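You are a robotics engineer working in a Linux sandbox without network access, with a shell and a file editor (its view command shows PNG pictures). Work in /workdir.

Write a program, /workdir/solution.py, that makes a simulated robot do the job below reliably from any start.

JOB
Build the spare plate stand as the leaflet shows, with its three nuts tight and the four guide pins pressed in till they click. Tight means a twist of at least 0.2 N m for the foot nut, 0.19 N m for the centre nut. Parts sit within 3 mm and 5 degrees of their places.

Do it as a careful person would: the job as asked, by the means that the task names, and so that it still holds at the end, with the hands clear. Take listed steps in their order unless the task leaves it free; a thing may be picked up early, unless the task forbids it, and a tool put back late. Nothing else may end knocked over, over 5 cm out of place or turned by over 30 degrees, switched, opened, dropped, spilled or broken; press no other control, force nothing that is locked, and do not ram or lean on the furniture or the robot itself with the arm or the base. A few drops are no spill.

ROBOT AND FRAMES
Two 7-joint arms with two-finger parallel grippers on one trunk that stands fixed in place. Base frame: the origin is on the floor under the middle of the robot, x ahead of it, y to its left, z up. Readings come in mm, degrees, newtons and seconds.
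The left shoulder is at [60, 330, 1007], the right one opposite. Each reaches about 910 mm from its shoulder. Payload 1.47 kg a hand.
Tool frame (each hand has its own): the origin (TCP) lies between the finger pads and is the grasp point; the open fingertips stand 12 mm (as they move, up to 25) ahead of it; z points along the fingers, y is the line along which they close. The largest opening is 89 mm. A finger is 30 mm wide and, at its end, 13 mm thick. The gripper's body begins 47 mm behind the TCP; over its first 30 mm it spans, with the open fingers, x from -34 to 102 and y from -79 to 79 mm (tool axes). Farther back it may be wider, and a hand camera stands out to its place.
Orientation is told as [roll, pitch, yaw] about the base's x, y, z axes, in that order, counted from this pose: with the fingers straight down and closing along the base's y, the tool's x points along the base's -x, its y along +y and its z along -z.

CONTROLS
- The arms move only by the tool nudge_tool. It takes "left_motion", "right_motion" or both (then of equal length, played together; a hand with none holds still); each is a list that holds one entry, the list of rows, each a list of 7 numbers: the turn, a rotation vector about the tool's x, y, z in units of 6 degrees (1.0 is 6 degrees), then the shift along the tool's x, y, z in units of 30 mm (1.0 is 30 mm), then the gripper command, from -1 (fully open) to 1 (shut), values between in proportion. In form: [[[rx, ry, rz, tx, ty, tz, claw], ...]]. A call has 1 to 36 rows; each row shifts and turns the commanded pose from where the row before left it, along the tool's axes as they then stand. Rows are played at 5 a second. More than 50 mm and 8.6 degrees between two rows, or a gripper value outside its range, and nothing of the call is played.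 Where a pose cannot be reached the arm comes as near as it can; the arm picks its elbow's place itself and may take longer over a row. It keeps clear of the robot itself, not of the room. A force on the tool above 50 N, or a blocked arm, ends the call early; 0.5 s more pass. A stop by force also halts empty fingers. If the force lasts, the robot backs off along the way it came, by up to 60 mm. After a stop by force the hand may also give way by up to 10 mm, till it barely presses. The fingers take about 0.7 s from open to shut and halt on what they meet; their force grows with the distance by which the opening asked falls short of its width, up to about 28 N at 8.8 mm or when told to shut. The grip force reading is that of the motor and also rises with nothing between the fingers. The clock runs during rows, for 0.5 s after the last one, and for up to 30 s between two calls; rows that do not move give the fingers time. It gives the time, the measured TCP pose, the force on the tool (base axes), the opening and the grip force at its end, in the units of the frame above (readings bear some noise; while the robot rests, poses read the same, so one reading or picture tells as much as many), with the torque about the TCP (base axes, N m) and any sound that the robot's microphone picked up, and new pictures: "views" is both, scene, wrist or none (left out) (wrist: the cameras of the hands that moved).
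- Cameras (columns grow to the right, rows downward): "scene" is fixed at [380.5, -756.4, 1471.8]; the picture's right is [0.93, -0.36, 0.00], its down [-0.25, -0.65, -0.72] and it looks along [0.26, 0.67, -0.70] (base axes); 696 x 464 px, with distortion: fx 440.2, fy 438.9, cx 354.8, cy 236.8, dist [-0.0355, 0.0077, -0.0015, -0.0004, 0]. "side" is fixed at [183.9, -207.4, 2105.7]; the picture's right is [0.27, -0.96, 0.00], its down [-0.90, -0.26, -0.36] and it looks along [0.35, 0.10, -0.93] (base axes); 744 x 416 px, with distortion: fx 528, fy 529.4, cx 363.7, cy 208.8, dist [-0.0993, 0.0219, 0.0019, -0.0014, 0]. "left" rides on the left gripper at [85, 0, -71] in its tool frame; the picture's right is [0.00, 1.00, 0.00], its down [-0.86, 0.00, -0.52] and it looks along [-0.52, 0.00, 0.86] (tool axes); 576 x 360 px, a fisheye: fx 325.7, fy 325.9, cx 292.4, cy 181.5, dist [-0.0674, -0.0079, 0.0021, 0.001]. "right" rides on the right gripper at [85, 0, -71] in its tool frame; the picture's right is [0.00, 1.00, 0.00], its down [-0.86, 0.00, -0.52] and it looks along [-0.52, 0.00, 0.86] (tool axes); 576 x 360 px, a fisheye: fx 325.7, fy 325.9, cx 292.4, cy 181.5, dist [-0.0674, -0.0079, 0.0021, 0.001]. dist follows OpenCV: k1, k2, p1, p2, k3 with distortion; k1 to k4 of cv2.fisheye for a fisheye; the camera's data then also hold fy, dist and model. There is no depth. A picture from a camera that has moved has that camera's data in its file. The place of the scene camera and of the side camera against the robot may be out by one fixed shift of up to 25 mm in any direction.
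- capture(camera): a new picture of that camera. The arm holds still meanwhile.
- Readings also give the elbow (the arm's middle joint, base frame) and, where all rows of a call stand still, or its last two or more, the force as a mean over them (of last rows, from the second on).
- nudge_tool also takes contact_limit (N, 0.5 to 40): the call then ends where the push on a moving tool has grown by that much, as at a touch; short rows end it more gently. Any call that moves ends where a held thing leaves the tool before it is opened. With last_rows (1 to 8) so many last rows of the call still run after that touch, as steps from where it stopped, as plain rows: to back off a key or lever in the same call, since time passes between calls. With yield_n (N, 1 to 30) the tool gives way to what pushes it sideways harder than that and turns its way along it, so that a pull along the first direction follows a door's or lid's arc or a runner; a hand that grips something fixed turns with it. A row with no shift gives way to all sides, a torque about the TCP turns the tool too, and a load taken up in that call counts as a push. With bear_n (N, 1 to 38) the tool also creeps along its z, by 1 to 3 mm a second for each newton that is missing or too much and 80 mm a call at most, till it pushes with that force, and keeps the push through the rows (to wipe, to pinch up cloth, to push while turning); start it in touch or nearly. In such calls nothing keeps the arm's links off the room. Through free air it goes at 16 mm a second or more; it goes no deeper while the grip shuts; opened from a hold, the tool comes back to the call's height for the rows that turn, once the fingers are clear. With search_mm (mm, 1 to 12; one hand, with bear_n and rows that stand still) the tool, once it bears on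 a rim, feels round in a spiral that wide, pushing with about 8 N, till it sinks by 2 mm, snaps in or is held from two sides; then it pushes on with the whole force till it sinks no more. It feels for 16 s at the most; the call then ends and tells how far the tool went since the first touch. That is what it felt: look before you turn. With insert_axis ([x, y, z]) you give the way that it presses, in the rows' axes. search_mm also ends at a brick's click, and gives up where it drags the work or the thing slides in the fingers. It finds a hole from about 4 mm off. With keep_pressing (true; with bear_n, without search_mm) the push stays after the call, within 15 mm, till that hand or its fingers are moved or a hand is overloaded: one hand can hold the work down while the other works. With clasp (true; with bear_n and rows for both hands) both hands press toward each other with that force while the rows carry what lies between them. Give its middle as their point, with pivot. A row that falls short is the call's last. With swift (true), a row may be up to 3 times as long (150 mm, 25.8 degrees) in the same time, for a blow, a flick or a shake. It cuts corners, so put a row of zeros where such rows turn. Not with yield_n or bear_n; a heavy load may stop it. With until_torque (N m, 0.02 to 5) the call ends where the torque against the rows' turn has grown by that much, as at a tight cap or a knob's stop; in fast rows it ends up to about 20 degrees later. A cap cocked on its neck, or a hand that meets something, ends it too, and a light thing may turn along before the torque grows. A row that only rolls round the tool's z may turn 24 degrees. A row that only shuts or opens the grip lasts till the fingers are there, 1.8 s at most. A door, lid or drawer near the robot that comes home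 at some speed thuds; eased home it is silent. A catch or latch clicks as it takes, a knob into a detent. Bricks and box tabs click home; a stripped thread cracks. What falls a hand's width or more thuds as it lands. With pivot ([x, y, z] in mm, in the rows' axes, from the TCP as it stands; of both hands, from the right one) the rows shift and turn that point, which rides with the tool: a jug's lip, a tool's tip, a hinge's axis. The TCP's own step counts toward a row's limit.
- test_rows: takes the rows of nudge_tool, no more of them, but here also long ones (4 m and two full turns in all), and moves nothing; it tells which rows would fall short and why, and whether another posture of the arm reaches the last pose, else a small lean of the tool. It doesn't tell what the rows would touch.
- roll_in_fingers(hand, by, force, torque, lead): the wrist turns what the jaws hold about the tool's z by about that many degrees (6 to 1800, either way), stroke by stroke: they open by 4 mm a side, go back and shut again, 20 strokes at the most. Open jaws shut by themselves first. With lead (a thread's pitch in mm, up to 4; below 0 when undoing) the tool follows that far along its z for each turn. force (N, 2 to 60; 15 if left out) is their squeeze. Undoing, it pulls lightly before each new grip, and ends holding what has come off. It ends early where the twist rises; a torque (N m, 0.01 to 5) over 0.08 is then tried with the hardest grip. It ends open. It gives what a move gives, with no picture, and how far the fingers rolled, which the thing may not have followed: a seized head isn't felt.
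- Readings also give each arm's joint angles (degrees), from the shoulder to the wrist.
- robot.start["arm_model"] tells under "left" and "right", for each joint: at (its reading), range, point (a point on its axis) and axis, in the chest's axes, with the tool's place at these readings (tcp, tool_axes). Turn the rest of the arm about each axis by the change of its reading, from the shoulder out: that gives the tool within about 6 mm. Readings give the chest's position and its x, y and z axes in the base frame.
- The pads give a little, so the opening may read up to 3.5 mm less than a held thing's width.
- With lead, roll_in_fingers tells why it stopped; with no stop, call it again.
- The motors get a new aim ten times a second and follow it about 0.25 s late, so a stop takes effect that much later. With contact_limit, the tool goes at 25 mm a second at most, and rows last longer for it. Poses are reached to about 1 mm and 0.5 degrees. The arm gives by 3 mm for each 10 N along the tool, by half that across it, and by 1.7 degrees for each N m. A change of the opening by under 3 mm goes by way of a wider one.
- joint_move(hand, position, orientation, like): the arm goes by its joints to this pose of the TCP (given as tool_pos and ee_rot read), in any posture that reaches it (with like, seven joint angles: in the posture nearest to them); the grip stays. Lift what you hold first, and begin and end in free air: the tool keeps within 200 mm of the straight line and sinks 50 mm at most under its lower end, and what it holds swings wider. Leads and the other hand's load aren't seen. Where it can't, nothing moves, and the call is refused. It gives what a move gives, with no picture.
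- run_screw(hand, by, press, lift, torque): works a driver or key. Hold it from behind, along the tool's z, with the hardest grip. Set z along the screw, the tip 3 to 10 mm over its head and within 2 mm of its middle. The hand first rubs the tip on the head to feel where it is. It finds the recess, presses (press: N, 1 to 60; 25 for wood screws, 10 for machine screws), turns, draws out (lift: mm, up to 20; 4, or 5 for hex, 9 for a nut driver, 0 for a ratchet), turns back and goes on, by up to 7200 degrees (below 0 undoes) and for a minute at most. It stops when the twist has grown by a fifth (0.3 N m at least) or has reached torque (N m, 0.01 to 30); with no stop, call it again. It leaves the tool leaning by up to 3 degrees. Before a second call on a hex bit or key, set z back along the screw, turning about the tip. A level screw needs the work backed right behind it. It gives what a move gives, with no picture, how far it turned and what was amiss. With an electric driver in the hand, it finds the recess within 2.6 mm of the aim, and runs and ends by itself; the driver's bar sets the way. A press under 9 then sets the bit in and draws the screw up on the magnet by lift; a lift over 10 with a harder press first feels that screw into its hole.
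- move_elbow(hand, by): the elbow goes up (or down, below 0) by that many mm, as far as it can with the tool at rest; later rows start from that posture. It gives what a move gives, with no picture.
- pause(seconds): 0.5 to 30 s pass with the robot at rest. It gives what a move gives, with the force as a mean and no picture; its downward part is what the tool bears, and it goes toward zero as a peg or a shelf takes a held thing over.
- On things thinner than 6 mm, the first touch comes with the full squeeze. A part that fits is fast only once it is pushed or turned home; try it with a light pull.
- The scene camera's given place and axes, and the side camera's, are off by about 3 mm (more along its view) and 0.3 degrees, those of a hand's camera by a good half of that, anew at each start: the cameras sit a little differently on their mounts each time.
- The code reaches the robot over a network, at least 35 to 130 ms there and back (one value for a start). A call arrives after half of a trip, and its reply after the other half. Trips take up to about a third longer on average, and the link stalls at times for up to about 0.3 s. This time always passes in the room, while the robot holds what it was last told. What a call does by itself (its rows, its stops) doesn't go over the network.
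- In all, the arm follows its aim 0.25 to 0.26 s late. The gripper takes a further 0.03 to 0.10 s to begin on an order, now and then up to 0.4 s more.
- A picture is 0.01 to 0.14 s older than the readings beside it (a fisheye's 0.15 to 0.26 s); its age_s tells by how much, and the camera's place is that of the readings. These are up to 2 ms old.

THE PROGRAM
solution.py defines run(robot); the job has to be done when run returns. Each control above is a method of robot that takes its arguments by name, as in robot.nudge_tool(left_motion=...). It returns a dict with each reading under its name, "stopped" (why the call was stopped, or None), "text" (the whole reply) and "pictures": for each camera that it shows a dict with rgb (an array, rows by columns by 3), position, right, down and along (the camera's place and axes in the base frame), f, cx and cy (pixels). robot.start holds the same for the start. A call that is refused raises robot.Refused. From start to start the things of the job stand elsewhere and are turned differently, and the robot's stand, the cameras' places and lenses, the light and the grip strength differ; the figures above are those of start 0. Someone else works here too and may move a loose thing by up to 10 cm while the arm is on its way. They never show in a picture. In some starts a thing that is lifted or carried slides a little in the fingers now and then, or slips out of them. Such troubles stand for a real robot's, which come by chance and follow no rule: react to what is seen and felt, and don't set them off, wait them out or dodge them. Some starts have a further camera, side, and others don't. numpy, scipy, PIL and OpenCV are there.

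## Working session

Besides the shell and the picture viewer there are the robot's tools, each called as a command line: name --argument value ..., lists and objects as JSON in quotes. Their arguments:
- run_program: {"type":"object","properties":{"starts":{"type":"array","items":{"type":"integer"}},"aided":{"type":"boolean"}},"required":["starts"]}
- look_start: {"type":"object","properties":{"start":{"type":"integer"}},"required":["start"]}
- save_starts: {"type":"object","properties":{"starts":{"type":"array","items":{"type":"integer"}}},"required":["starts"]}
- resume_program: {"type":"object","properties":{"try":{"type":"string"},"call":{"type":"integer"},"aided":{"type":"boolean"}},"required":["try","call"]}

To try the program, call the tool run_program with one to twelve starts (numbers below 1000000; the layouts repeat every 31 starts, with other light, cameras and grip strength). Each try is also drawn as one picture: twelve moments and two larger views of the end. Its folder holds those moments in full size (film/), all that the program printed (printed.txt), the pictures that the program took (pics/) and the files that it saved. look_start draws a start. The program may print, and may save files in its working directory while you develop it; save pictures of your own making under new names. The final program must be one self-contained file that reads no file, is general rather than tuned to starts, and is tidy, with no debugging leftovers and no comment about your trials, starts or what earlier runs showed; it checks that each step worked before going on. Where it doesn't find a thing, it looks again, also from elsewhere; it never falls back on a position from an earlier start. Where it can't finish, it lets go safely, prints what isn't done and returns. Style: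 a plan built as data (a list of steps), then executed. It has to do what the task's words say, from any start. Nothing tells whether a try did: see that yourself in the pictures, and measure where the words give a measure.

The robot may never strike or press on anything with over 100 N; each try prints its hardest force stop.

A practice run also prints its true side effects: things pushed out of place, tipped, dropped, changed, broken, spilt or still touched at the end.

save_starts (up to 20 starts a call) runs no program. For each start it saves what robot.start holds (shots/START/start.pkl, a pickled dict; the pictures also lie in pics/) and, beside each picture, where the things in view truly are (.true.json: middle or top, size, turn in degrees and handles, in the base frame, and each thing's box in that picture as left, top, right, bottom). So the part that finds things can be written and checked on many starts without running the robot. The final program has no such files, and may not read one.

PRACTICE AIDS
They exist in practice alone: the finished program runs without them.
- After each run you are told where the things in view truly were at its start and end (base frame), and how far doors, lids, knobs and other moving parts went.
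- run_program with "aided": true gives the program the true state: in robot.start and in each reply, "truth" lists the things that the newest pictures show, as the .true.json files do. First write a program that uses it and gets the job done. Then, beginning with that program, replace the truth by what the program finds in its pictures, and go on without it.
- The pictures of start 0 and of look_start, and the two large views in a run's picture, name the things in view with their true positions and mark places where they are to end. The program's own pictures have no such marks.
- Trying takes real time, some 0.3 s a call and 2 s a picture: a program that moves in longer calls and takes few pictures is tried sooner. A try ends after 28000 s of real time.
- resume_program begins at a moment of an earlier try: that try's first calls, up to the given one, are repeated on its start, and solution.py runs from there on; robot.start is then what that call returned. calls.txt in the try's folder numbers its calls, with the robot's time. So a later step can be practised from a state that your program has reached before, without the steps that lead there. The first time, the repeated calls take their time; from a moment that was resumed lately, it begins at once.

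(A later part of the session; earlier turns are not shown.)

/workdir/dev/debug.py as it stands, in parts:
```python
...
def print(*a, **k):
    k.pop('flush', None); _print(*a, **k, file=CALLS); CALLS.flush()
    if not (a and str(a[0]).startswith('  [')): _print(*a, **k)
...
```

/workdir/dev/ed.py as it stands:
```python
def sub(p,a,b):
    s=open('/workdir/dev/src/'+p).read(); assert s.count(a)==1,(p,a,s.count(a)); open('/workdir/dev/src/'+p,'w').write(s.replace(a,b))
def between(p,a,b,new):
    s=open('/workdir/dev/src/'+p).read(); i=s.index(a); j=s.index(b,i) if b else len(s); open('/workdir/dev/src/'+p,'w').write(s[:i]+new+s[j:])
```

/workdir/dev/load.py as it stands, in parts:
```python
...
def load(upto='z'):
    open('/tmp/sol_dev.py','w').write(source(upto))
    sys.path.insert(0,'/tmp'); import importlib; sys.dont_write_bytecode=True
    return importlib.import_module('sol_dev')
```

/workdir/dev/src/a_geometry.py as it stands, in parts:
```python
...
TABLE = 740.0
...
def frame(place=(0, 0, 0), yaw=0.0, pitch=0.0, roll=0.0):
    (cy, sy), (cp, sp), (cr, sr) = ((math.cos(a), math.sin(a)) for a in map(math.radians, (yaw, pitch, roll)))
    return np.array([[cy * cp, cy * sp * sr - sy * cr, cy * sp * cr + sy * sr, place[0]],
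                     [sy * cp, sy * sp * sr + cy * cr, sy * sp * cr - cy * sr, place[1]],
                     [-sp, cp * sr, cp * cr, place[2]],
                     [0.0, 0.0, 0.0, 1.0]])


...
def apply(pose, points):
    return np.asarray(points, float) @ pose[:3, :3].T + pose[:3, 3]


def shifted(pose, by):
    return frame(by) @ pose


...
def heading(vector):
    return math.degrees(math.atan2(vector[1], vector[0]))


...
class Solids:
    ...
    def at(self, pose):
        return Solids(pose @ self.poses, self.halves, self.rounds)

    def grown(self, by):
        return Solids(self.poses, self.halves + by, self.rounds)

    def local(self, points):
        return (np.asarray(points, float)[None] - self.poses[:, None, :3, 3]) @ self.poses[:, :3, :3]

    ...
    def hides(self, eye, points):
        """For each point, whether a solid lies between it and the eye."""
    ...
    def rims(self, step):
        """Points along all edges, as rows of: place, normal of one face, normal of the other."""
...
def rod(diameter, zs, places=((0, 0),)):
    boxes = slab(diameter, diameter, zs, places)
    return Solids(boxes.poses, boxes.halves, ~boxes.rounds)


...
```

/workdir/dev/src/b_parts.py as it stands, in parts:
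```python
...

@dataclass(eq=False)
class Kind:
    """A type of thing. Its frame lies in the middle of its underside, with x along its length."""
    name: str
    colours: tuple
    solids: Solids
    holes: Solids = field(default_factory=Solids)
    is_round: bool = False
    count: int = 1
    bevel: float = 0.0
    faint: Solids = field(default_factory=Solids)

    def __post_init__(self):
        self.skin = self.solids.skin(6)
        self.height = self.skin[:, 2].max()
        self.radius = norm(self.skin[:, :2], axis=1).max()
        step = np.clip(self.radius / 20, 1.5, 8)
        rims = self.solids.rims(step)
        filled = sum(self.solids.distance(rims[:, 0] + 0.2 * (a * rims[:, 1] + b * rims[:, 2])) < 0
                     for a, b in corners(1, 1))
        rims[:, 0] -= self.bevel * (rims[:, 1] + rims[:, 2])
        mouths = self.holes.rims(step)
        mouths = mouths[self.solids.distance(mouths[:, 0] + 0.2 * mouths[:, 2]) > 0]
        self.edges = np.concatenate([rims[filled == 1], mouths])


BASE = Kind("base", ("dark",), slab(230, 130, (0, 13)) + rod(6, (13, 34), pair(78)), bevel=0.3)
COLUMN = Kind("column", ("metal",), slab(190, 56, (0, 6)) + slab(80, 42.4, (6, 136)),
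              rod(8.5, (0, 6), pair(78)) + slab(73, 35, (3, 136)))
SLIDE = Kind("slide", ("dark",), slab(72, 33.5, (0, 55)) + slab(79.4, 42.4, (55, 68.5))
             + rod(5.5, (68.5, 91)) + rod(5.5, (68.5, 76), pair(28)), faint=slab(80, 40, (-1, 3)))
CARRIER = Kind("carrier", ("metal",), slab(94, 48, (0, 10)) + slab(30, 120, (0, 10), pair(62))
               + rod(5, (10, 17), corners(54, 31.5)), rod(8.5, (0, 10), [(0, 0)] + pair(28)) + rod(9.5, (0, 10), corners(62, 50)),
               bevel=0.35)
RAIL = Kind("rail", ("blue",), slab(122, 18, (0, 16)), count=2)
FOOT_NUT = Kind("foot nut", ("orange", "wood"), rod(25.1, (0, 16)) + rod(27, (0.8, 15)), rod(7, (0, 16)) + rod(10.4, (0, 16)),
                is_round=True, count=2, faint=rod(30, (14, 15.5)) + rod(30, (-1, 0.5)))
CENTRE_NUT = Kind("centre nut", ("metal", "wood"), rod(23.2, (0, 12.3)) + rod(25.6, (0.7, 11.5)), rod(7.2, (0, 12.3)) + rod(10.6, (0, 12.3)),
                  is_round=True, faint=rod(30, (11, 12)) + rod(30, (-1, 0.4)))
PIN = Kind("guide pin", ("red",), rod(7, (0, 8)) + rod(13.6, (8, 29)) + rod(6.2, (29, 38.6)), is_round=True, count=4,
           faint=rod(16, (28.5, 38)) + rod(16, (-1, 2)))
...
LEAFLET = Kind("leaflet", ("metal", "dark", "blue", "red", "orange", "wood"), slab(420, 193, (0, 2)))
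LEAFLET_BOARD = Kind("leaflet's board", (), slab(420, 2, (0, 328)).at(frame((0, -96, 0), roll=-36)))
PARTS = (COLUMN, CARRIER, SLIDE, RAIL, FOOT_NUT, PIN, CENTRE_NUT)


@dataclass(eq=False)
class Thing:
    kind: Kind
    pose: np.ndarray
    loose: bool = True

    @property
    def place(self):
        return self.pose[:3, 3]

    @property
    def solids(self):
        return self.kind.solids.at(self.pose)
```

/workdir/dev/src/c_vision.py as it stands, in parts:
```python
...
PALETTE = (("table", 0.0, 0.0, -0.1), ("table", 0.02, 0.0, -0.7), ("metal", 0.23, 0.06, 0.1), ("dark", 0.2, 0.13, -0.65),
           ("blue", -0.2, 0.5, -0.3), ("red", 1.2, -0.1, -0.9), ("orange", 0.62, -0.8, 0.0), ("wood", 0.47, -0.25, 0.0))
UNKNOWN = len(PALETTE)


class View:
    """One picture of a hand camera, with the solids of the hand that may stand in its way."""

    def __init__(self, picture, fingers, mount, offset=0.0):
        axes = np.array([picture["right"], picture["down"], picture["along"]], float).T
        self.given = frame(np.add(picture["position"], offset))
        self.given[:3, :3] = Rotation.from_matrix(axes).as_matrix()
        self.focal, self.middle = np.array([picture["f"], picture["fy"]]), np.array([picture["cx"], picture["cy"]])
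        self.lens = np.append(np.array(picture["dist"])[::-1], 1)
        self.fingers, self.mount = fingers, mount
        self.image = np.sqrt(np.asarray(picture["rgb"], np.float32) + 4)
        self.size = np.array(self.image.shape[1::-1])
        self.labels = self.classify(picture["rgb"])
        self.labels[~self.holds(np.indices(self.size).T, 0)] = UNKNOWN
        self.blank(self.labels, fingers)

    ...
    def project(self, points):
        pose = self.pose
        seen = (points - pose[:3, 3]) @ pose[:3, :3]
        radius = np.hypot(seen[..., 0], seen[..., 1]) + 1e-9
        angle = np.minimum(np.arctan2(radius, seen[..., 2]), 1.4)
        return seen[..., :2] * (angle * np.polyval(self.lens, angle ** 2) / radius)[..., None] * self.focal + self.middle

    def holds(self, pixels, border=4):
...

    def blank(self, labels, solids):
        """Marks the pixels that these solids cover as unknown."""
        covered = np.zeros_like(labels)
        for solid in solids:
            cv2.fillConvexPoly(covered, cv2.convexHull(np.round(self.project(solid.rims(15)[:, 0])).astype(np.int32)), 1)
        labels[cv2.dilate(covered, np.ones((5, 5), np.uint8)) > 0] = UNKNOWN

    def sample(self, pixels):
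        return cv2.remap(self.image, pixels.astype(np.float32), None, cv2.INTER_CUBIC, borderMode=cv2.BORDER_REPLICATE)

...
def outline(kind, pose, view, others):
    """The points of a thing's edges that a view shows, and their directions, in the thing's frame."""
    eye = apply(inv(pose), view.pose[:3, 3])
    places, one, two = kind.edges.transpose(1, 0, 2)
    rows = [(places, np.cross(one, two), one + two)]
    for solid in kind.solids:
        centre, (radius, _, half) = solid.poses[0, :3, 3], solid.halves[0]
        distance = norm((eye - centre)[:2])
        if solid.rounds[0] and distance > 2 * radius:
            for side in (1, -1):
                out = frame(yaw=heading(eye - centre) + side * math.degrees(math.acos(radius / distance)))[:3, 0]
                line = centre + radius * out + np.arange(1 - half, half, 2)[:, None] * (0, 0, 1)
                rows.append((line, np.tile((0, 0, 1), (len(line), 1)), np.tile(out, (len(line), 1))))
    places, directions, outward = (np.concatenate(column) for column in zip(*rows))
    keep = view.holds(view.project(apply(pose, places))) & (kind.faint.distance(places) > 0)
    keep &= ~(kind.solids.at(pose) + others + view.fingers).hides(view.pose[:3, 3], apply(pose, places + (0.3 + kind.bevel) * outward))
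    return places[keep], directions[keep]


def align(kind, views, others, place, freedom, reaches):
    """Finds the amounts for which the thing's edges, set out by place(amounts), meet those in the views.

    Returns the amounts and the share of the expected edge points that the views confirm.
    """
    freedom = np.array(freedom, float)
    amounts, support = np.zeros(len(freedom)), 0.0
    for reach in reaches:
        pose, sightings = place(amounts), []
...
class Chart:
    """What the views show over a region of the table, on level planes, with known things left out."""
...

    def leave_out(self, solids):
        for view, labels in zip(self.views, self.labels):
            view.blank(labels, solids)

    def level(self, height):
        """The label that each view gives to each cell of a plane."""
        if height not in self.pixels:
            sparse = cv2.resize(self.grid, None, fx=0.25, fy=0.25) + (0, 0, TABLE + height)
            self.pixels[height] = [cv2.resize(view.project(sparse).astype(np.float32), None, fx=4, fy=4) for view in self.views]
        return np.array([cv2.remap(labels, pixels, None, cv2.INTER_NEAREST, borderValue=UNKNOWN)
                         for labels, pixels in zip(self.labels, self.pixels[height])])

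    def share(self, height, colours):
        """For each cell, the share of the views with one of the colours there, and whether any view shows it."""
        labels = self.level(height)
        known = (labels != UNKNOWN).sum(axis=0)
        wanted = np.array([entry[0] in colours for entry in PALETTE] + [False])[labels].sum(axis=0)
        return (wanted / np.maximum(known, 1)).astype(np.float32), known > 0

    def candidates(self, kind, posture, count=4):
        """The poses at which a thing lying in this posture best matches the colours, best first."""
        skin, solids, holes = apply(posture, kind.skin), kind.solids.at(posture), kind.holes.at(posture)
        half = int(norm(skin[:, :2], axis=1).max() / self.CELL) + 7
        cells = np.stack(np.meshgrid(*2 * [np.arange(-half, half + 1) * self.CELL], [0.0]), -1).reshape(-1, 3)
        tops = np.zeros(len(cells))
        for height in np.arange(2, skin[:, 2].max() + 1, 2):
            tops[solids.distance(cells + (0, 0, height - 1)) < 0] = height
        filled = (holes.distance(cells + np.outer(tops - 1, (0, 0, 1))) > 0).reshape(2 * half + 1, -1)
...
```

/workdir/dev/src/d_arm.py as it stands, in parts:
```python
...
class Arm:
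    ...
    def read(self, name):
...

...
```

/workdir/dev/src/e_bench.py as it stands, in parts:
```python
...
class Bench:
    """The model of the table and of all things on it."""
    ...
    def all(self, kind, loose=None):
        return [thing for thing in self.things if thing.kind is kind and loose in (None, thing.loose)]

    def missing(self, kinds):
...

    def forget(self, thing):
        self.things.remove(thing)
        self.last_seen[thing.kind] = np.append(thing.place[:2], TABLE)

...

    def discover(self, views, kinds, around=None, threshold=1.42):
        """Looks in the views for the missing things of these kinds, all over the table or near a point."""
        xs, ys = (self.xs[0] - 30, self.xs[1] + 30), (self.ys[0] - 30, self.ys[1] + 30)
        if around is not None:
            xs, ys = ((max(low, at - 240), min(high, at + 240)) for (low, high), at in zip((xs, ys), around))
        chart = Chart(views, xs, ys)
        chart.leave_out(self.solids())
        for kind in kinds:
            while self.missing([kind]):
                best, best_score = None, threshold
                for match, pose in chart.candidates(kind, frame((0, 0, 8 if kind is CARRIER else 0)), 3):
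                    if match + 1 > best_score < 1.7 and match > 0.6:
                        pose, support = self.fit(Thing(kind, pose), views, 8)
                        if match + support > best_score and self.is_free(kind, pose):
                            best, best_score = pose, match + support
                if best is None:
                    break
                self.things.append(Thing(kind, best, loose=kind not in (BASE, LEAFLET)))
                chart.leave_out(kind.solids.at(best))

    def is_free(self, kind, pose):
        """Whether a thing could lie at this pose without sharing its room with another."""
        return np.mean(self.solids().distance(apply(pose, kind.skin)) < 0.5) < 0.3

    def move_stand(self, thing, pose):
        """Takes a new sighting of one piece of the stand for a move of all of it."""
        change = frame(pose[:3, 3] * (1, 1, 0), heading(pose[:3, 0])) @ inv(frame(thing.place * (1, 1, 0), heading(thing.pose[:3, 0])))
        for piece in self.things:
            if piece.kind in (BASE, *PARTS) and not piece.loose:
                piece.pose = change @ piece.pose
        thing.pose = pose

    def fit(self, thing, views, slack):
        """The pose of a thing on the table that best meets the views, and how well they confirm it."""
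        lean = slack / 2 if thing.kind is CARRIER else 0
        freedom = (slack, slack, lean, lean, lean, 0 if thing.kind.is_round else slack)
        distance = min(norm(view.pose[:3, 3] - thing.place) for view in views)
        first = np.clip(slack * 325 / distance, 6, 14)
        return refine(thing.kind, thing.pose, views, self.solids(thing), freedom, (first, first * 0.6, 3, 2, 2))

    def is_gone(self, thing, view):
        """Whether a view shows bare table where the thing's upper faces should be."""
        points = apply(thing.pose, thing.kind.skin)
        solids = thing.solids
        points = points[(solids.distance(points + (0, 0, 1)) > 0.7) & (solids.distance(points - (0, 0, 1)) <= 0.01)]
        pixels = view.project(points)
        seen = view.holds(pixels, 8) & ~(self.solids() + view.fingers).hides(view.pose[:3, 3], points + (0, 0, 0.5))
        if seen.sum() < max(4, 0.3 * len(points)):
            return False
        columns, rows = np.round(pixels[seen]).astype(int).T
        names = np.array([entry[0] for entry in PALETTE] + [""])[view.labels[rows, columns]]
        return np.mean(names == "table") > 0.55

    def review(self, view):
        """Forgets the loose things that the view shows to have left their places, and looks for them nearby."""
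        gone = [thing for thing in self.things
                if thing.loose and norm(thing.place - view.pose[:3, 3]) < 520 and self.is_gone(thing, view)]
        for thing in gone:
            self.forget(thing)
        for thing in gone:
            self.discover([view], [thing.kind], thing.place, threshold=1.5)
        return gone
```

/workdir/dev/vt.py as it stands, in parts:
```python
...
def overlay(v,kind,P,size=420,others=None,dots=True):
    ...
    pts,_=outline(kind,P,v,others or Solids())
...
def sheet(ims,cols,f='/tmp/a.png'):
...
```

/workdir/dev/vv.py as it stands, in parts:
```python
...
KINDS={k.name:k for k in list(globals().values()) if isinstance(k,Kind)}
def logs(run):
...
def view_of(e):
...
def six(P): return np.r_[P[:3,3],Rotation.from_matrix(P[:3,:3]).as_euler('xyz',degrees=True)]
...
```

```bash
cd /workdir; cat > /tmp/e.py <<'E'
exec(open('dev/ed.py').read())
# ---- parts
between('b_parts.py','@dataclass(eq=False)\nclass Kind','        step = np.clip','''@dataclass(eq=False)
class Kind:
    """A type of thing, lying in one way. Its frame is level and lies in the middle of its underside.

    turns is the number of headings at which it looks the same, faint holds the edges that pictures do not show well.
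    For a fallen part, posture is the upright part's frame, and becomes is the kind that one tipping makes of it.
    """
    name: str
    colours: tuple
    solids: Solids
    holes: Solids = field(default_factory=Solids)
    turns: int = 2
    count: int = 1
    bevel: float = 0.0
    faint: Solids = field(default_factory=Solids)
    upright: "Kind" = None
    becomes: "Kind" = None
    posture: np.ndarray = field(default_factory=frame)

    def __post_init__(self):
        self.upright, self.is_round = self.upright or self, self.turns > 2
        self.skin, self.core = self.solids.skin(6), self.solids.grown(-min(2.5, self.solids.halves.min())).skin(6)
        self.height = self.skin[:, 2].max()
        self.radius = norm(self.skin[:, :2], axis=1).max()
''')
sub('b_parts.py','''        self.edges = np.concatenate([rims[filled == 1], mouths])
''','''        self.edges = np.concatenate([rims[filled == 1], mouths])

    def fallen(self, manner, posture, turns=1, becomes=None):
        points = self.solids.at(posture).rims(1)[:, 0]
        low, high = points.min(axis=0), points.max(axis=0)
        posture = shifted(posture, -np.append((low + high)[:2] / 2, low[2]))
        return replace(self, name=f"{self.name} {manner}", solids=self.solids.at(posture), holes=self.holes.at(posture),
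                       faint=self.faint.at(posture), turns=turns, becomes=becomes or self, posture=posture)
''')
sub('b_parts.py','is_round=True, count=2','turns=24, count=2')
sub('b_parts.py','is_round=True, faint','turns=24, faint')
sub('b_parts.py','rod(7, (0, 8)) + rod(13.6, (8, 29)) + rod(6.2, (29, 38.6)), is_round=True','rod(6, (0, 8)) + rod(13.6, (8, 29)) + rod(6.2, (29, 38.6)), turns=24')
sub('b_parts.py','"centre nut", ("metal", "wood")','"centre nut", ("metal", "wood", "orange")')
sub('b_parts.py','''PARTS = (COLUMN, CARRIER, SLIDE, RAIL, FOOT_NUT, PIN, CENTRE_NUT)
''','''PARTS = (COLUMN, CARRIER, SLIDE, RAIL, FOOT_NUT, PIN, CENTRE_NUT)

FLAT_COLUMN = COLUMN.fallen("lying flat", frame(pitch=93) @ frame(yaw=90))
FLAT_SLIDE = SLIDE.fallen("lying flat", frame(pitch=85.4) @ frame(yaw=90))
SLIDE_ON_EDGE = SLIDE.fallen("on its edge", frame(pitch=86.2))
FOOT_NUT_ON_EDGE = FOOT_NUT.fallen("on its edge", frame(pitch=90), 2)
CENTRE_NUT_ON_EDGE = CENTRE_NUT.fallen("on its edge", frame(pitch=90), 2)
LYING_PIN = PIN.fallen("lying down", frame(pitch=90))
RAIL_ON_END = RAIL.fallen("on its end", frame(pitch=90))
RAIL_ON_SIDE = RAIL.fallen("on its side", frame(roll=90), 2, RAIL_ON_END)
RAIL_UPSIDE_DOWN = RAIL.fallen("upside down", frame(roll=180), 2, RAIL_ON_END)
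# The fallen parts that their outline tells from upright ones.
FALLEN = (FLAT_COLUMN, FLAT_SLIDE, SLIDE_ON_EDGE, FOOT_NUT_ON_EDGE, CENTRE_NUT_ON_EDGE, LYING_PIN, RAIL_ON_END)
''')
sub('b_parts.py','''        return self.kind.solids.at(self.pose)''','''        return self.kind.solids.at(self.pose)

    @property
    def is_propped(self):
        """Whether it rests on something other than the table."""
        return self.place[2] > TABLE + 1.5 or self.pose[2, 2] < math.cos(math.radians(1.5))''')
# ---- vision
sub('c_vision.py','''UNKNOWN = len(PALETTE)
''','''UNKNOWN = len(PALETTE)


def has_colour(labels, colours):
    return np.array([entry[0] in colours for entry in PALETTE] + [False])[labels]
''')
sub('c_vision.py','self.blank(self.labels, fingers)','self.labels[self.covered_by(fingers)] = UNKNOWN')
between('c_vision.py','    def blank(','    def sample','''    def covered_by(self, solids):
        covered = np.zeros_like(self.labels)
        for solid in solids:
            cv2.fillConvexPoly(covered, cv2.convexHull(np.round(self.project(solid.rims(15)[:, 0])).astype(np.int32)), 1)
        return cv2.dilate(covered, np.ones((5, 5), np.uint8)) > 0

    def shows(self, points, solids):
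        """For each point, whether it is in the picture and hidden by neither the fingers nor the solids."""
        return self.holds(self.project(points)) & ~(solids + self.fingers).hides(self.pose[:3, 3], points)

''')
between('c_vision.py','        centre, (radius, _, half)','def align','''        seen_from, (radius, _, half) = solid.local([eye])[0, 0], solid.halves[0]
        distance = norm(seen_from[:2])
        if solid.rounds[0] and distance > 2 * radius:
            for side in (1, -1):
                facing = solid.poses[0] @ frame(yaw=heading(seen_from) + side * math.degrees(math.acos(radius / distance)))
                line = apply(facing, [(radius, 0, along) for along in np.arange(1 - half, half, 2)])
                rows.append((line, *(np.tile(facing[:3, axis], (len(line), 1)) for axis in (2, 0))))
    places, directions, outward = (np.concatenate(column) for column in zip(*rows))
    keep = view.shows(apply(pose, places + (0.3 + kind.bevel) * outward), kind.solids.at(pose) + others)
    keep &= kind.faint.distance(places) > 0
    return places[keep], directions[keep]


''')
between('c_vision.py','    def leave_out','    def level','''    def leave_out(self, thing):
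        for view, labels in zip(self.views, self.labels):
            labels[view.covered_by(thing.solids) & has_colour(labels, ("table", *thing.kind.colours))] = UNKNOWN

''')
sub('c_vision.py','np.array([entry[0] in colours for entry in PALETTE] + [False])[labels].sum(axis=0)','has_colour(labels, colours).sum(axis=0)')
between('c_vision.py','    def candidates',None,'''    def candidates(self, kind, lift, count=3):
        """How well and at which poses a thing, lifted that far off the table, best matches the colours."""
        half = int(kind.radius / self.CELL) + 7
        cells = np.stack(np.meshgrid(*2 * [np.arange(-half, half + 1) * self.CELL], [0.0]), -1).reshape(-1, 3)
        tops = np.zeros(len(cells))
        for height in np.arange(2, kind.height + 1, 2):
            tops[kind.solids.distance(cells + (0, 0, height - 1)) < 0] = height
        filled = (kind.holes.distance(cells + np.outer(tops - 1, (0, 0, 1))) > 0).reshape(2 * half + 1, -1)
        tops, layers = tops.reshape(filled.shape), []
        for height in np.unique(tops[tops > 0]):
            face, above = np.uint8(tops == height), np.uint8(tops >= height)
            if face.sum() > 0.12 * (tops > 0).sum():
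                own, known = self.share(lift + height, kind.colours)
                table = np.minimum(2 * self.share(lift + height, ("table",))[0], 1)
                ring = cv2.dilate(face, np.ones((9, 9))) > cv2.dilate(above, np.ones((3, 3)))
                layers += [(face * filled, np.where(known, own, 0.45), 1.0), (ring, np.where(known, table, 0.5), 0.7)]
        best, best_yaw = np.zeros(self.grid.shape[:2], np.float32), np.zeros(self.grid.shape[:2])
        for yaw in [0.0] if kind.is_round else np.arange(0, 360 / kind.turns, min(12, 200 / half)):
            turn, score = cv2.getRotationMatrix2D((half, half), -float(yaw), 1), 0
            for mask, values, weight in layers:
                mask = cv2.warpAffine(mask.astype(np.float32), turn, mask.shape)
                score = score + weight * cv2.filter2D(values, -1, mask / mask.sum(), borderType=cv2.BORDER_CONSTANT)
            score = score / sum(layer[2] for layer in layers)
            best_yaw[score > best], best = yaw, np.maximum(best, score)
        for _ in range(count):
            cell = np.unravel_index(best.argmax(), best.shape)
            for flip in (0, 180) if kind.turns == 1 else (0,):
                yield best[cell], frame(self.grid[cell] + (0, 0, TABLE + lift), best_yaw[cell] + flip)
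            best[norm(self.grid - self.grid[cell], axis=-1) < max(0.6 * half * self.CELL, 14)] = 0
''')
# ---- bench
sub('e_bench.py','if thing.kind is kind and','if thing.kind.upright is kind and')
sub('e_bench.py','self.last_seen[thing.kind] =','self.last_seen[thing.kind.upright] =')
between('e_bench.py','    def discover','    def move_stand','''    def discover(self, views, kinds, around=None, threshold=1.42):
        """Looks in the views for the missing things of these kinds, all over the table or near a point. Returns those found."""
        xs, ys = (self.xs[0] - 30, self.xs[1] + 30), (self.ys[0] - 30, self.ys[1] + 30)
        if around is not None:
            xs, ys = ((min(max(low, at - 240), high - 240), max(min(high, at + 240), low + 240)) for (low, high), at in zip((xs, ys), around))
        chart, known = Chart(views, xs, ys), len(self.things)
        for thing in self.things:
            chart.leave_out(thing)
        for kind in kinds:
            while self.missing([kind]) and (thing := self.best_match(chart, kind, threshold)):
                self.things.append(thing)
                chart.leave_out(thing)
        return self.things[known:]

    def ways_to_lie(self, part, views):
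        """The kinds and heights as which a part may turn up, each with the doubt that is due to it. One view can tell only the usual."""
        usual = 8 if part is CARRIER else 0
        yield part, usual, 0
        if part in PARTS and len(views) > 1:
            for lift in (0, 8, 18, 175) if self.all(SLIDE, loose=False) else (0, 8, 18):
                for kind in (part, *FALLEN):
                    if kind.upright is part and (kind, lift) != (part, usual):
                        yield kind, lift, 0.1 if lift else 0.02

    def best_match(self, chart, part, threshold):
        """The thing of this kind that best explains colours and edges, or None if no score passes the threshold."""
        best = None
        for kind, lift, doubt in self.ways_to_lie(part, chart.views):
            for match, pose in chart.candidates(kind, lift):
                if match > 0.6 and match + 1 - doubt > threshold:
                    thing = Thing(kind, pose, loose=part not in (BASE, LEAFLET))
                    thing.pose, support = self.fit(thing, chart.views, 8)
                    if match + support - doubt > threshold and self.could_lie(thing):
                        best, threshold = thing, match + support - doubt
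            if threshold > 1.7 and best:
                break
        return best

    def could_lie(self, thing):
        """Whether a thing could lie like this, neither inside anything nor in mid-air."""
        solids, skin = self.solids(), apply(thing.pose, thing.kind.skin)
        is_borne = not thing.is_propped or thing.kind is CARRIER or solids.distance(skin).min() < 5
        return is_borne and skin[:, 2].min() > TABLE - 4 and np.mean(solids.distance(apply(thing.pose, thing.kind.core)) < 0) < 0.15

''')
sub('e_bench.py','if piece.kind in (BASE, *PARTS) and not piece.loose','if piece.kind in (BASE, *PARTS) and not piece.loose')
sub('e_bench.py','lean = slack / 2 if thing.kind is CARRIER else 0','lean = slack / 2 * thing.is_propped')
between('e_bench.py','        pixels = view.project(points)','    def review','''        points = points[view.shows(points + (0, 0, 0.5), self.solids())]
        columns, rows = np.round(view.project(points)).astype(int).T
        return len(points) > 5 and has_colour(view.labels[rows, columns], ("table",)).mean() > 0.55

    def shows_holes(self, rail, view):
        """Whether a rail that was taken for upright shows the holes of its underside on top."""
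        for end in (1, -1):
            points = apply(rail.pose, [(end * x, y, RAIL.height + 0.5) for x, y in ((54, 0), (46, 0), (48, 5), (48, -5))])
            if view.shows(points, self.solids()).all():
                hole, *around = view.sample(view.project(points)[None])[0].sum(axis=1)
                if hole < 0.8 * min(around):
                    return True
        return False

''')
sub('e_bench.py','self.discover([view], [thing.kind], thing.place, threshold=1.5)','self.discover([view], [thing.kind.upright], thing.place, threshold=1.7)')
E
python /tmp/e.py; sed -i 's/    def is_gone.*/&/' dev/src/e_bench.py; sed -n '/def is_gone/,/def shows_holes/p' dev/src/e_bench.py; cat dev/vt.py | head -30
```

```text
    def is_gone(self, thing, view):
        """Whether a view shows bare table where the thing's upper faces should be."""
        points = apply(thing.pose, thing.kind.skin)
        solids = thing.solids
        points = points[(solids.distance(points + (0, 0, 1)) > 0.7) & (solids.distance(points - (0, 0, 1)) <= 0.01)]
        points = points[view.shows(points + (0, 0, 0.5), self.solids())]
        columns, rows = np.round(view.project(points)).astype(int).T
        return len(points) > 5 and has_colour(view.labels[rows, columns], ("table",)).mean() > 0.55

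    def shows_holes(self, rail, view):
import sys; sys.path.insert(0,'/workdir/dev')
from load import load; load(globals().get('UPTO','c'))
from sol_dev import *
import pickle,time
np.set_printoptions(precision=2,suppress=True,linewidth=170)
def fingers(w): return union(block((-16,16),(s*w/2,s*(w/2+15)),(-25,15))+block((-16,16),(s*w/2,s*(w/2+32)),(-50,-15)) for s in(1,-1))
names={'stand base':BASE,'stand column':COLUMN,'stand slide':SLIDE,'nest carrier':CARRIER,'nest rail':RAIL,'foot nut':FOOT_NUT,'centre nut':CENTRE_NUT,'guide pin':PIN,'parts holder':HOLDER,'wooden rest':REST,'leaflet':LEAFLET}
def tpose(t): return frame(t['centre'][:2]+[t['foot_top_z'][0]],t['yaw'])
def overlay(v,kind,P,size=420,others=None,dots=True):
    px=v.project(apply(P,kind.skin)); lo,hi=px.min(0)-8,px.max(0)+8; c=(lo+hi)/2; sc=min(size/(hi-lo).max(),10)
    M=np.array([[sc,0,size/2-sc*c[0]],[0,sc,size/2-sc*c[1]]])
    im=cv2.warpAffine(np.clip((v.image**2-4),0,255).astype(np.uint8)[...,::-1],M,(size,size),flags=cv2.INTER_CUBIC).copy()
    pts,_=outline(kind,P,v,others or Solids())
    if dots:
      for p in v.project(apply(P,pts)): cv2.circle(im,tuple(np.round((M@np.r_[p,1])*16).astype(int)),14,(255,0,255) if kind not in(PIN,) else (255,255,0),-1,cv2.LINE_AA,4)
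    return im
def sheet(ims,cols,f='/tmp/a.png'):
    ims=list(ims)
    while len(ims)%cols: ims.append(ims[0]*0)
    cv2.imwrite(f,np.vstack([np.hstack(ims[i:i+cols]) for i in range(0,len(ims),cols)]))
def loadrun(run):
    out,tr=pickle.load(open(f'/workdir/runs/{run}/data.pkl','rb'))
    V=[(o[0],o[1],View(o[2],fingers(o[4]).at(o[3]),np.eye(4))) for o in out]
    B=tpose([t for t in tr if t['name']=='stand base'][0])
    for h in HANDS:
        m,P,sup=calibrate(B,[v for t,hh,v in V if hh==h and t=='cal'],Solids())
        for t,hh,v in V:
            if hh==h: v.mount=m
    return V,tr,P
```

```bash
cd /workdir; cat > /tmp/e.py <<'E'
exec(open('dev/ed.py').read())
sub('e_bench.py','''        points = points[view.shows(points + (0, 0, 0.5), self.solids())]
        columns, rows = np.round(view.project(points)).astype(int).T
        return len(points) > 5 and has''','''        seen = view.shows(points + (0, 0, 0.5), self.solids())
        columns, rows = np.round(view.project(points[seen])).astype(int).T
        return seen.sum() >= max(4, 0.3 * len(points)) and has''')
E
python /tmp/e.py; cat > dev/f1.py <<'E'
import sys,re; A=sys.argv[1:]; sys.argv=['x']
exec(open('/workdir/dev/vv.py').read())
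ims=[]
_cand=Chart.candidates; _fit=Bench.fit; cur={}
def cand(s,k,l,*a):
    for m,p in _cand(s,k,l,*a): cur.update(m=m,l=l); yield m,p
def fit(s,t,v,sl):
    P,sup=_fit(s,t,v,sl)
    if A: print('     ',t.kind.name,cur['l'],'%.2f %.2f'%(cur['m'],sup),six(P).round(0))
    return P,sup
Chart.candidates=cand; Bench.fit=fit
for run in ('023_start5','023_start12'):
    L=logs(run); d=pickle.load(open(f'/workdir/runs/{run}/states.pkl','rb'))['end'][1]
    for l in open(f'/workdir/runs/{run}/trace.txt'):
        m=re.match(r'  \[(\d+) \d+\] MESS ([a-z ]+) \[.*?\] \[\((\[.*?\])(.*)',l)
        if not m: continue
        cs=sorted(c for c in L if c<=int(m[1]))[-3:]; V=[view_of(L[c]) for c in cs]; k=KINDS[m[2]]
        b=Bench(); b.xs,b.ys=d['xs'],d['ys']; b.things=[Thing(KINDS[n],p,lo) for n,p,lo,_ in L[cs[0]]['things'] if n!='x']
        keep=k.count; k.count=len(b.all(k))+1; t0=time.time()
        f=b.discover(V,[k],eval(m[3])); k.count=keep
        print(run,m[2],m[3],m[4][:14],'->',[(t.kind.name,six(t.pose).round(1)) for t in f],'%.1fs'%(time.time()-t0),[b.shows_holes(t,v) for t in f for v in V if t.kind is RAIL])
        for t in f: ims+=[overlay(v,t.kind,t.pose,280,b.solids(t)) for v in V[:2]]
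sheet(ims,6)
E
OMP_NUM_THREADS=1 python dev/f1.py v | cut -c1-200
```

```text
      guide pin 0 0.66 0.52 [525.  -2. 740.   0.   0.   0.]
      guide pin lying down 0 0.84 0.89 [533.  -2. 740.   0.   0. 179.]
      guide pin lying down 0 0.84 0.76 [532.  -2. 740.   0.   0.  -3.]
023_start5 guide pin [533.0, -2.0, 747.0] , -92.0, 90)] -> [('guide pin lying down', array([533. ,  -1.8, 740. ,   0. ,   0. , 178.6]))] 1.2s []
      rail 0 0.88 0.76 [814. 260. 740.   0.   0.  46.]
      rail 0 0.73 0.47 [844. 291. 740.   0.   0.  47.]
      rail 0 0.69 0.41 [784. 227. 740.   0.   0.  48.]
      rail on its end 0 0.77 0.07 [782. 314. 740.   0.   0. 140.]
      rail on its end 0 0.77 0.07 [782. 314. 740.   0.   0. -40.]
      rail on its end 0 0.70 0.06 [804. 338. 740.   0.   0. -44.]
      rail on its end 0 0.70 0.07 [804. 338. 740.   0.   0. 136.]
      rail on its end 0 0.69 0.28 [ 780.  226.  740.    0.    0. -168.]
      rail on its end 0 0.69 0.27 [780. 226. 740.   0.   0.  12.]
      rail 8 0.87 0.99 [814. 260. 744.  -5.   3.  45.]
023_start5 rail [814.0, 261.0, 752.0] , 45.0, 174)] -> [('rail', array([813.9, 259.8, 743.6,  -5.4,   2.8,  45.1]))] 2.7s [True, True, True]
      guide pin 0 0.79 0.54 [555. 104. 740.   0.   0.   0.]
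      guide pin 0 0.66 0.52 [559.  88. 740.   0.   0.   0.]
      guide pin 0 0.65 0.48 [537.   2. 740.   0.   0.   0.]
      guide pin lying down 0 0.83 0.88 [533.  -2. 740.   0.   0. 179.]
      guide pin lying down 0 0.83 0.75 [532.  -2. 740.   0.   0.  -2.]
      guide pin lying down 0 0.77 0.89 [556. 102. 740.   0.   0. -83.]
      guide pin lying down 0 0.77 0.76 [556. 101. 740.   0.   0.  98.]
023_start5 guide pin [556.0, 102.0, 747.0] , 7.0, 90)] -> [('guide pin lying down', array([532.7,  -1.8, 740. ,   0. ,   0. , 178.8]))] 2.7s []
      slide 0 0.78 0.18 [542. 505. 740.   0.   0.   8.]
      slide 0 0.61 0.16 [573. 512. 740.   0.   0.  27.]
      slide lying flat 0 0.83 0.80 [550. 513. 740.   0.   0. 120.]
      slide lying flat 0 0.83 0.19 [547. 518. 740.   0.   0. -68.]
      slide lying flat 0 0.68 0.11 [490. 499. 740.   0.   0. 179.]
      slide lying flat 0 0.68 0.17 [494. 496. 740.   0.   0.   6.]
      slide lying flat 0 0.66 0.34 [565. 485. 740.   0.   0. -61.]
      slide lying flat 0 0.66 0.17 [567. 479. 740.   0.   0. 123.]
      slide on its edge 0 0.74 0.27 [ 532.  498.  740.    0.    0. -174.]
      slide on its edge 0 0.74 0.10 [531. 496. 740.   0.   0.   3.]
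      slide on its edge 0 0.68 0.12 [564. 481. 740.   0.   0. -61.]
      slide on its edge 0 0.68 0.07 [566. 483. 740.   0.   0. 118.]
      slide 8 0.75 0.20 [542. 505. 745.   3.   0.  11.]
      slide lying flat 8 0.82 0.80 [549. 513. 740.   1.   0. 120.]
      slide lying flat 8 0.82 0.21 [545. 514. 754.   0.  -5. -60.]
      slide on its edge 8 0.72 0.27 [ 532.  497.  744.    3.   -0. -173.]
      slide on its edge 8 0.72 0.11 [534. 495. 750.  -2.  -2.   6.]
      slide lying flat 18 0.78 0.39 [544. 518. 753.  -8.  -5. 120.]
      slide lying flat 18 0.78 0.20 [543. 513. 762.   3.  -3. -61.]
023_start5 slide [549.0, 514.0, 761.0] , -150.0, 85)] -> [('slide lying flat', array([549.5, 512.7, 740. ,   0. ,   0. , 119.5]))] 12.1s []
      column 0 0.72 0.17 [856.  81. 740.   0.   0.  61.]
      column 0 0.63 0.14 [821. 141. 740.   0.   0. 150.]
      column 0 0.60 0.11 [954. 183. 740.   0.   0.  88.]
      column lying flat 0 0.87 0.55 [ 841.   98.  740.    0.    0. -120.]
      column lying flat 0 0.87 0.33 [840.  97. 740.   0.   0.  59.]
      column lying flat 0 0.63 0.09 [876. 160. 740.   0.   0.  60.]
      column lying flat 0 0.63 0.16 [ 880.  162.  740.    0.    0. -121.]
      column 8 0.75 0.31 [851.  78. 753.   1.  -1.  60.]
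      column 8 0.64 0.13 [814. 131. 746.  -1.  -0.  80.]
      column 8 0.60 0.13 [957. 183. 747.  -2.  -1.  88.]
      column lying flat 8 0.87 0.56 [ 840.   98.  740.    0.   -1. -120.]
      column lying flat 8 0.87 0.36 [841.  99. 741.  -1.  -2.  60.]
      column lying flat 8 0.61 0.15 [842. 175. 749.  -0.  -0. 105.]
      column lying flat 8 0.61 0.09 [843. 175. 748.   0.  -2. -77.]
      column 18 0.77 0.28 [850.  76. 760.   1.  -1.  60.]
      column 18 0.65 0.15 [813. 126. 764.  -1.  -1.  60.]
      column 18 0.62 0.13 [938.  85. 758.   1.  -1. 140.]
      column lying flat 18 0.86 0.28 [844. 105. 746.  -2.   1.  59.]
      column lying flat 18 0.86 0.55 [ 847.  108.  744.   -0.    3. -120.]
      column lying flat 18 0.63 0.12 [834.  35. 754.  -3.   2. -85.]
      column lying flat 18 0.63 0.10 [839.  30. 756.  -2.   2.  96.]
023_start5 column [844.0, 104.0, 765.0] , -30.0, 93)] -> [] 20.5s []
      guide pin 0 0.74 0.44 [483. 128. 740.   0.   0.   0.]
      guide pin 0 0.60 0.29 [473. 313. 740.   0.   0.   0.]
      guide pin lying down 0 0.82 0.86 [ 486.  130.  740.    0.    0. -134.]
      guide pin lying down 0 0.82 0.70 [485. 129. 740.   0.   0.  48.]
      guide pin lying down 8 0.77 0.86 [ 486.  130.  740.   -0.   -0. -134.]
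      guide pin lying down 8 0.77 0.69 [485. 129. 741.   0.   0.  47.]
023_start12 guide pin [486.0, 130.0, 747.0] , 136.0, 90)] -> [('guide pin lying down', array([ 485.7,  130.3,  740. ,    0. ,    0. , -133.6]))] 2.1s []
      rail 0 0.97 0.69 [600. 309. 740.   0.   0.   6.]
      rail 0 0.76 0.47 [646. 314. 740.   0.   0.   6.]
      rail 0 0.74 0.44 [554. 304. 740.   0.   0.   7.]
      rail on its end 0 0.79 0.29 [ 533.  305.  740.    0.    0. -101.]
      rail on its end 0 0.79 0.30 [534. 305. 740.   0.   0.  79.]
      rail on its end 0 0.72 0.54 [550. 304. 740.   0.   0. -85.]
      rail on its end 0 0.72 0.54 [550. 304. 740.   0.   0.  95.]
      rail on its end 0 0.70 0.03 [623. 382. 740.   0.   0. 143.]
      rail on its end 0 0.70 0.03 [623. 382. 740.   0.   0. -36.]
      rail 8 0.92 0.85 [599. 310. 743.  -1.   1.   6.]
      rail on its end 8 0.78 0.36 [532. 305. 749.   3.   0.  80.]
      rail on its end 8 0.78 0.35 [ 532.  305.  749.   -3.   -1. -100.]
      rail 18 0.83 0.81 [599. 310. 743.  -1.   1.   6.]
      rail on its end 18 0.85 0.09 [615. 359. 759.  -3.  -0. -87.]
      rail on its end 18 0.85 0.09 [614. 358. 759.   3.   0.  93.]
      rail on its end 18 0.84 0.06 [604. 363. 759.  -1.  -0.  96.]
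      rail on its end 18 0.84 0.06 [604. 363. 759.   1.   1. -84.]
      rail on its end 18 0.77 0.27 [534. 299. 758.  -0.   3. 120.]
      rail on its end 18 0.77 0.28 [534. 299. 758.  -0.  -3. -60.]
023_start12 rail [599.0, 309.0, 749.0] , 6.0, 90)] -> [('rail', array([599.9, 309.4, 740. ,   0. ,   0. ,   6.3]))] 3.2s [False, False, False]
      foot nut 0 0.81 0.52 [500. -55. 740.   0.   0.   0.]
      foot nut 0 0.64 0.48 [ 554. -190.  740.    0.    0.    0.]
      foot nut 0 0.62 0.51 [ 574. -273.  740.    0.    0.    0.]
      foot nut on its edge 0 0.86 0.92 [501. -59. 740.   0.   0. 136.]
023_start12 foot nut [500.0, -60.0, 754.0] , -135.0, 90)] -> [('foot nut on its edge', array([500.6, -59.3, 740. ,   0. ,   0. , 136.2]))] 0.8s []
      guide pin 0 0.74 0.58 [480. 124. 740.   0.   0.   0.]
      guide pin 0 0.72 0.49 [488.  -6. 740.   0.   0.   0.]
      guide pin 0 0.60 0.42 [485.   6. 740.   0.   0.   0.]
      guide pin lying down 0 0.80 0.90 [488.  -2. 740.   0.   0. 111.]
      guide pin lying down 0 0.80 0.68 [487.  -1. 740.   0.   0. -69.]
      guide pin lying down 0 0.79 0.92 [ 485.  130.  740.    0.    0. -132.]
      guide pin lying down 0 0.79 0.58 [482. 126. 740.   0.   0.  49.]
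023_start12 guide pin [488.0, -2.0, 747.0] , 22.0, 90)] -> [('guide pin lying down', array([ 485.4,  130.4,  740. ,    0. ,    0. , -132.4]))] 2.5s []
      slide 0 0.85 0.29 [726.   5. 740.   0.   0. 151.]
      slide 0 0.61 0.19 [ 794.  219.  740.    0.    0. -177.]
      slide 0 0.60 0.15 [697.  21. 740.   0.   0. 152.]
      slide lying flat 0 0.85 0.85 [734.  10. 740.   0.   0.  62.]
      slide lying flat 0 0.85 0.16 [ 736.   13.  740.    0.    0. -117.]
      slide on its edge 0 0.78 0.19 [720.   9. 740.   0.   0. 158.]
      slide on its edge 0 0.78 0.15 [722.  10. 740.   0.   0. -26.]
      slide 8 0.81 0.30 [724.  -0. 738.   6.   1. 151.]
      slide lying flat 8 0.84 0.86 [734.  10. 740.   0.   0.  62.]
      slide lying flat 8 0.84 0.23 [ 732.   14.  749.    1.   -0. -117.]
      slide lying flat 18 0.81 0.42 [735.  12. 751.  -1.   1.  62.]
      slide lying flat 18 0.81 0.21 [ 735.   18.  760.    2.   -2. -119.]
023_start12 slide [734.0, 10.0, 761.0] , 152.0, 85)] -> [('slide lying flat', array([734.4,   9.8, 740. ,   0. ,   0. ,  61.6]))] 14.9s []
      column 0 0.70 0.09 [789. 234. 740.   0.   0. 108.]
      column 0 0.63 0.06 [798. 308. 740.   0.   0.  79.]
      column 0 0.60 0.14 [895. 232. 740.   0.   0.  91.]
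      column lying flat 0 0.87 0.54 [795. 229. 740.   0.   0. -91.]
      column lying flat 0 0.87 0.27 [795. 227. 740.   0.   0.  88.]
      column lying flat 0 0.63 0.09 [798. 301. 740.   0.   0.  87.]
      column lying flat 0 0.63 0.09 [798. 297. 740.   0.   0. -91.]
      column lying flat 0 0.61 0.02 [933. 415. 740.   0.   0. -88.]
      column lying flat 0 0.61 0.02 [932. 417. 740.   0.   0.  94.]
      column 8 0.70 0.12 [793. 229. 750.  -0.  -1. 103.]
      column 8 0.64 0.07 [794. 312. 750.   2.  -2.  87.]
      column 8 0.61 0.08 [812. 444. 744.  -1.  -0.  -0.]
      column lying flat 8 0.87 0.56 [795. 231. 742.   2.   1. -90.]
      column lying flat 8 0.87 0.35 [795. 230. 740.  -0.  -4.  88.]
      column lying flat 8 0.63 0.02 [930. 414. 748.   0.  -0. -87.]
      column lying flat 8 0.63 0.02 [932. 413. 748.  -0.   1.  88.]
      column lying flat 8 0.61 0.10 [827. 299. 747.   1.   1.  39.]
      column lying flat 8 0.61 0.11 [ 829.  299.  747.    0.    2. -142.]
      column 18 0.68 0.23 [788. 210. 754.   2.   0.  89.]
      column 18 0.65 0.13 [791. 313. 763.   3.  -0.  87.]
      column 18 0.63 0.13 [820. 450. 765.   3.   1.   1.]
      column lying flat 18 0.85 0.83 [795. 235. 740.  -0.   0. -91.]
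      column lying flat 18 0.85 0.36 [793. 239. 744.   3.  -8.  89.]
023_start12 column [795.0, 234.0, 765.0] , -1.0, 93)] -> [('column lying flat', array([794.9, 234.8, 740.3,  -0.1,   0.1, -91.5]))] 21.8s []
      rail 0 0.95 0.80 [600. 311. 740.   0.   0.   6.]
      rail 0 0.92 0.99 [618. 267. 740.   0.   0. 160.]
023_start12 rail [618.0, 267.0, 748.0] , 161.0, 0)] -> [('rail', array([618.1, 267.3, 740. ,   0. ,   0. , 160.4]))] 0.6s [False, False, False]
```

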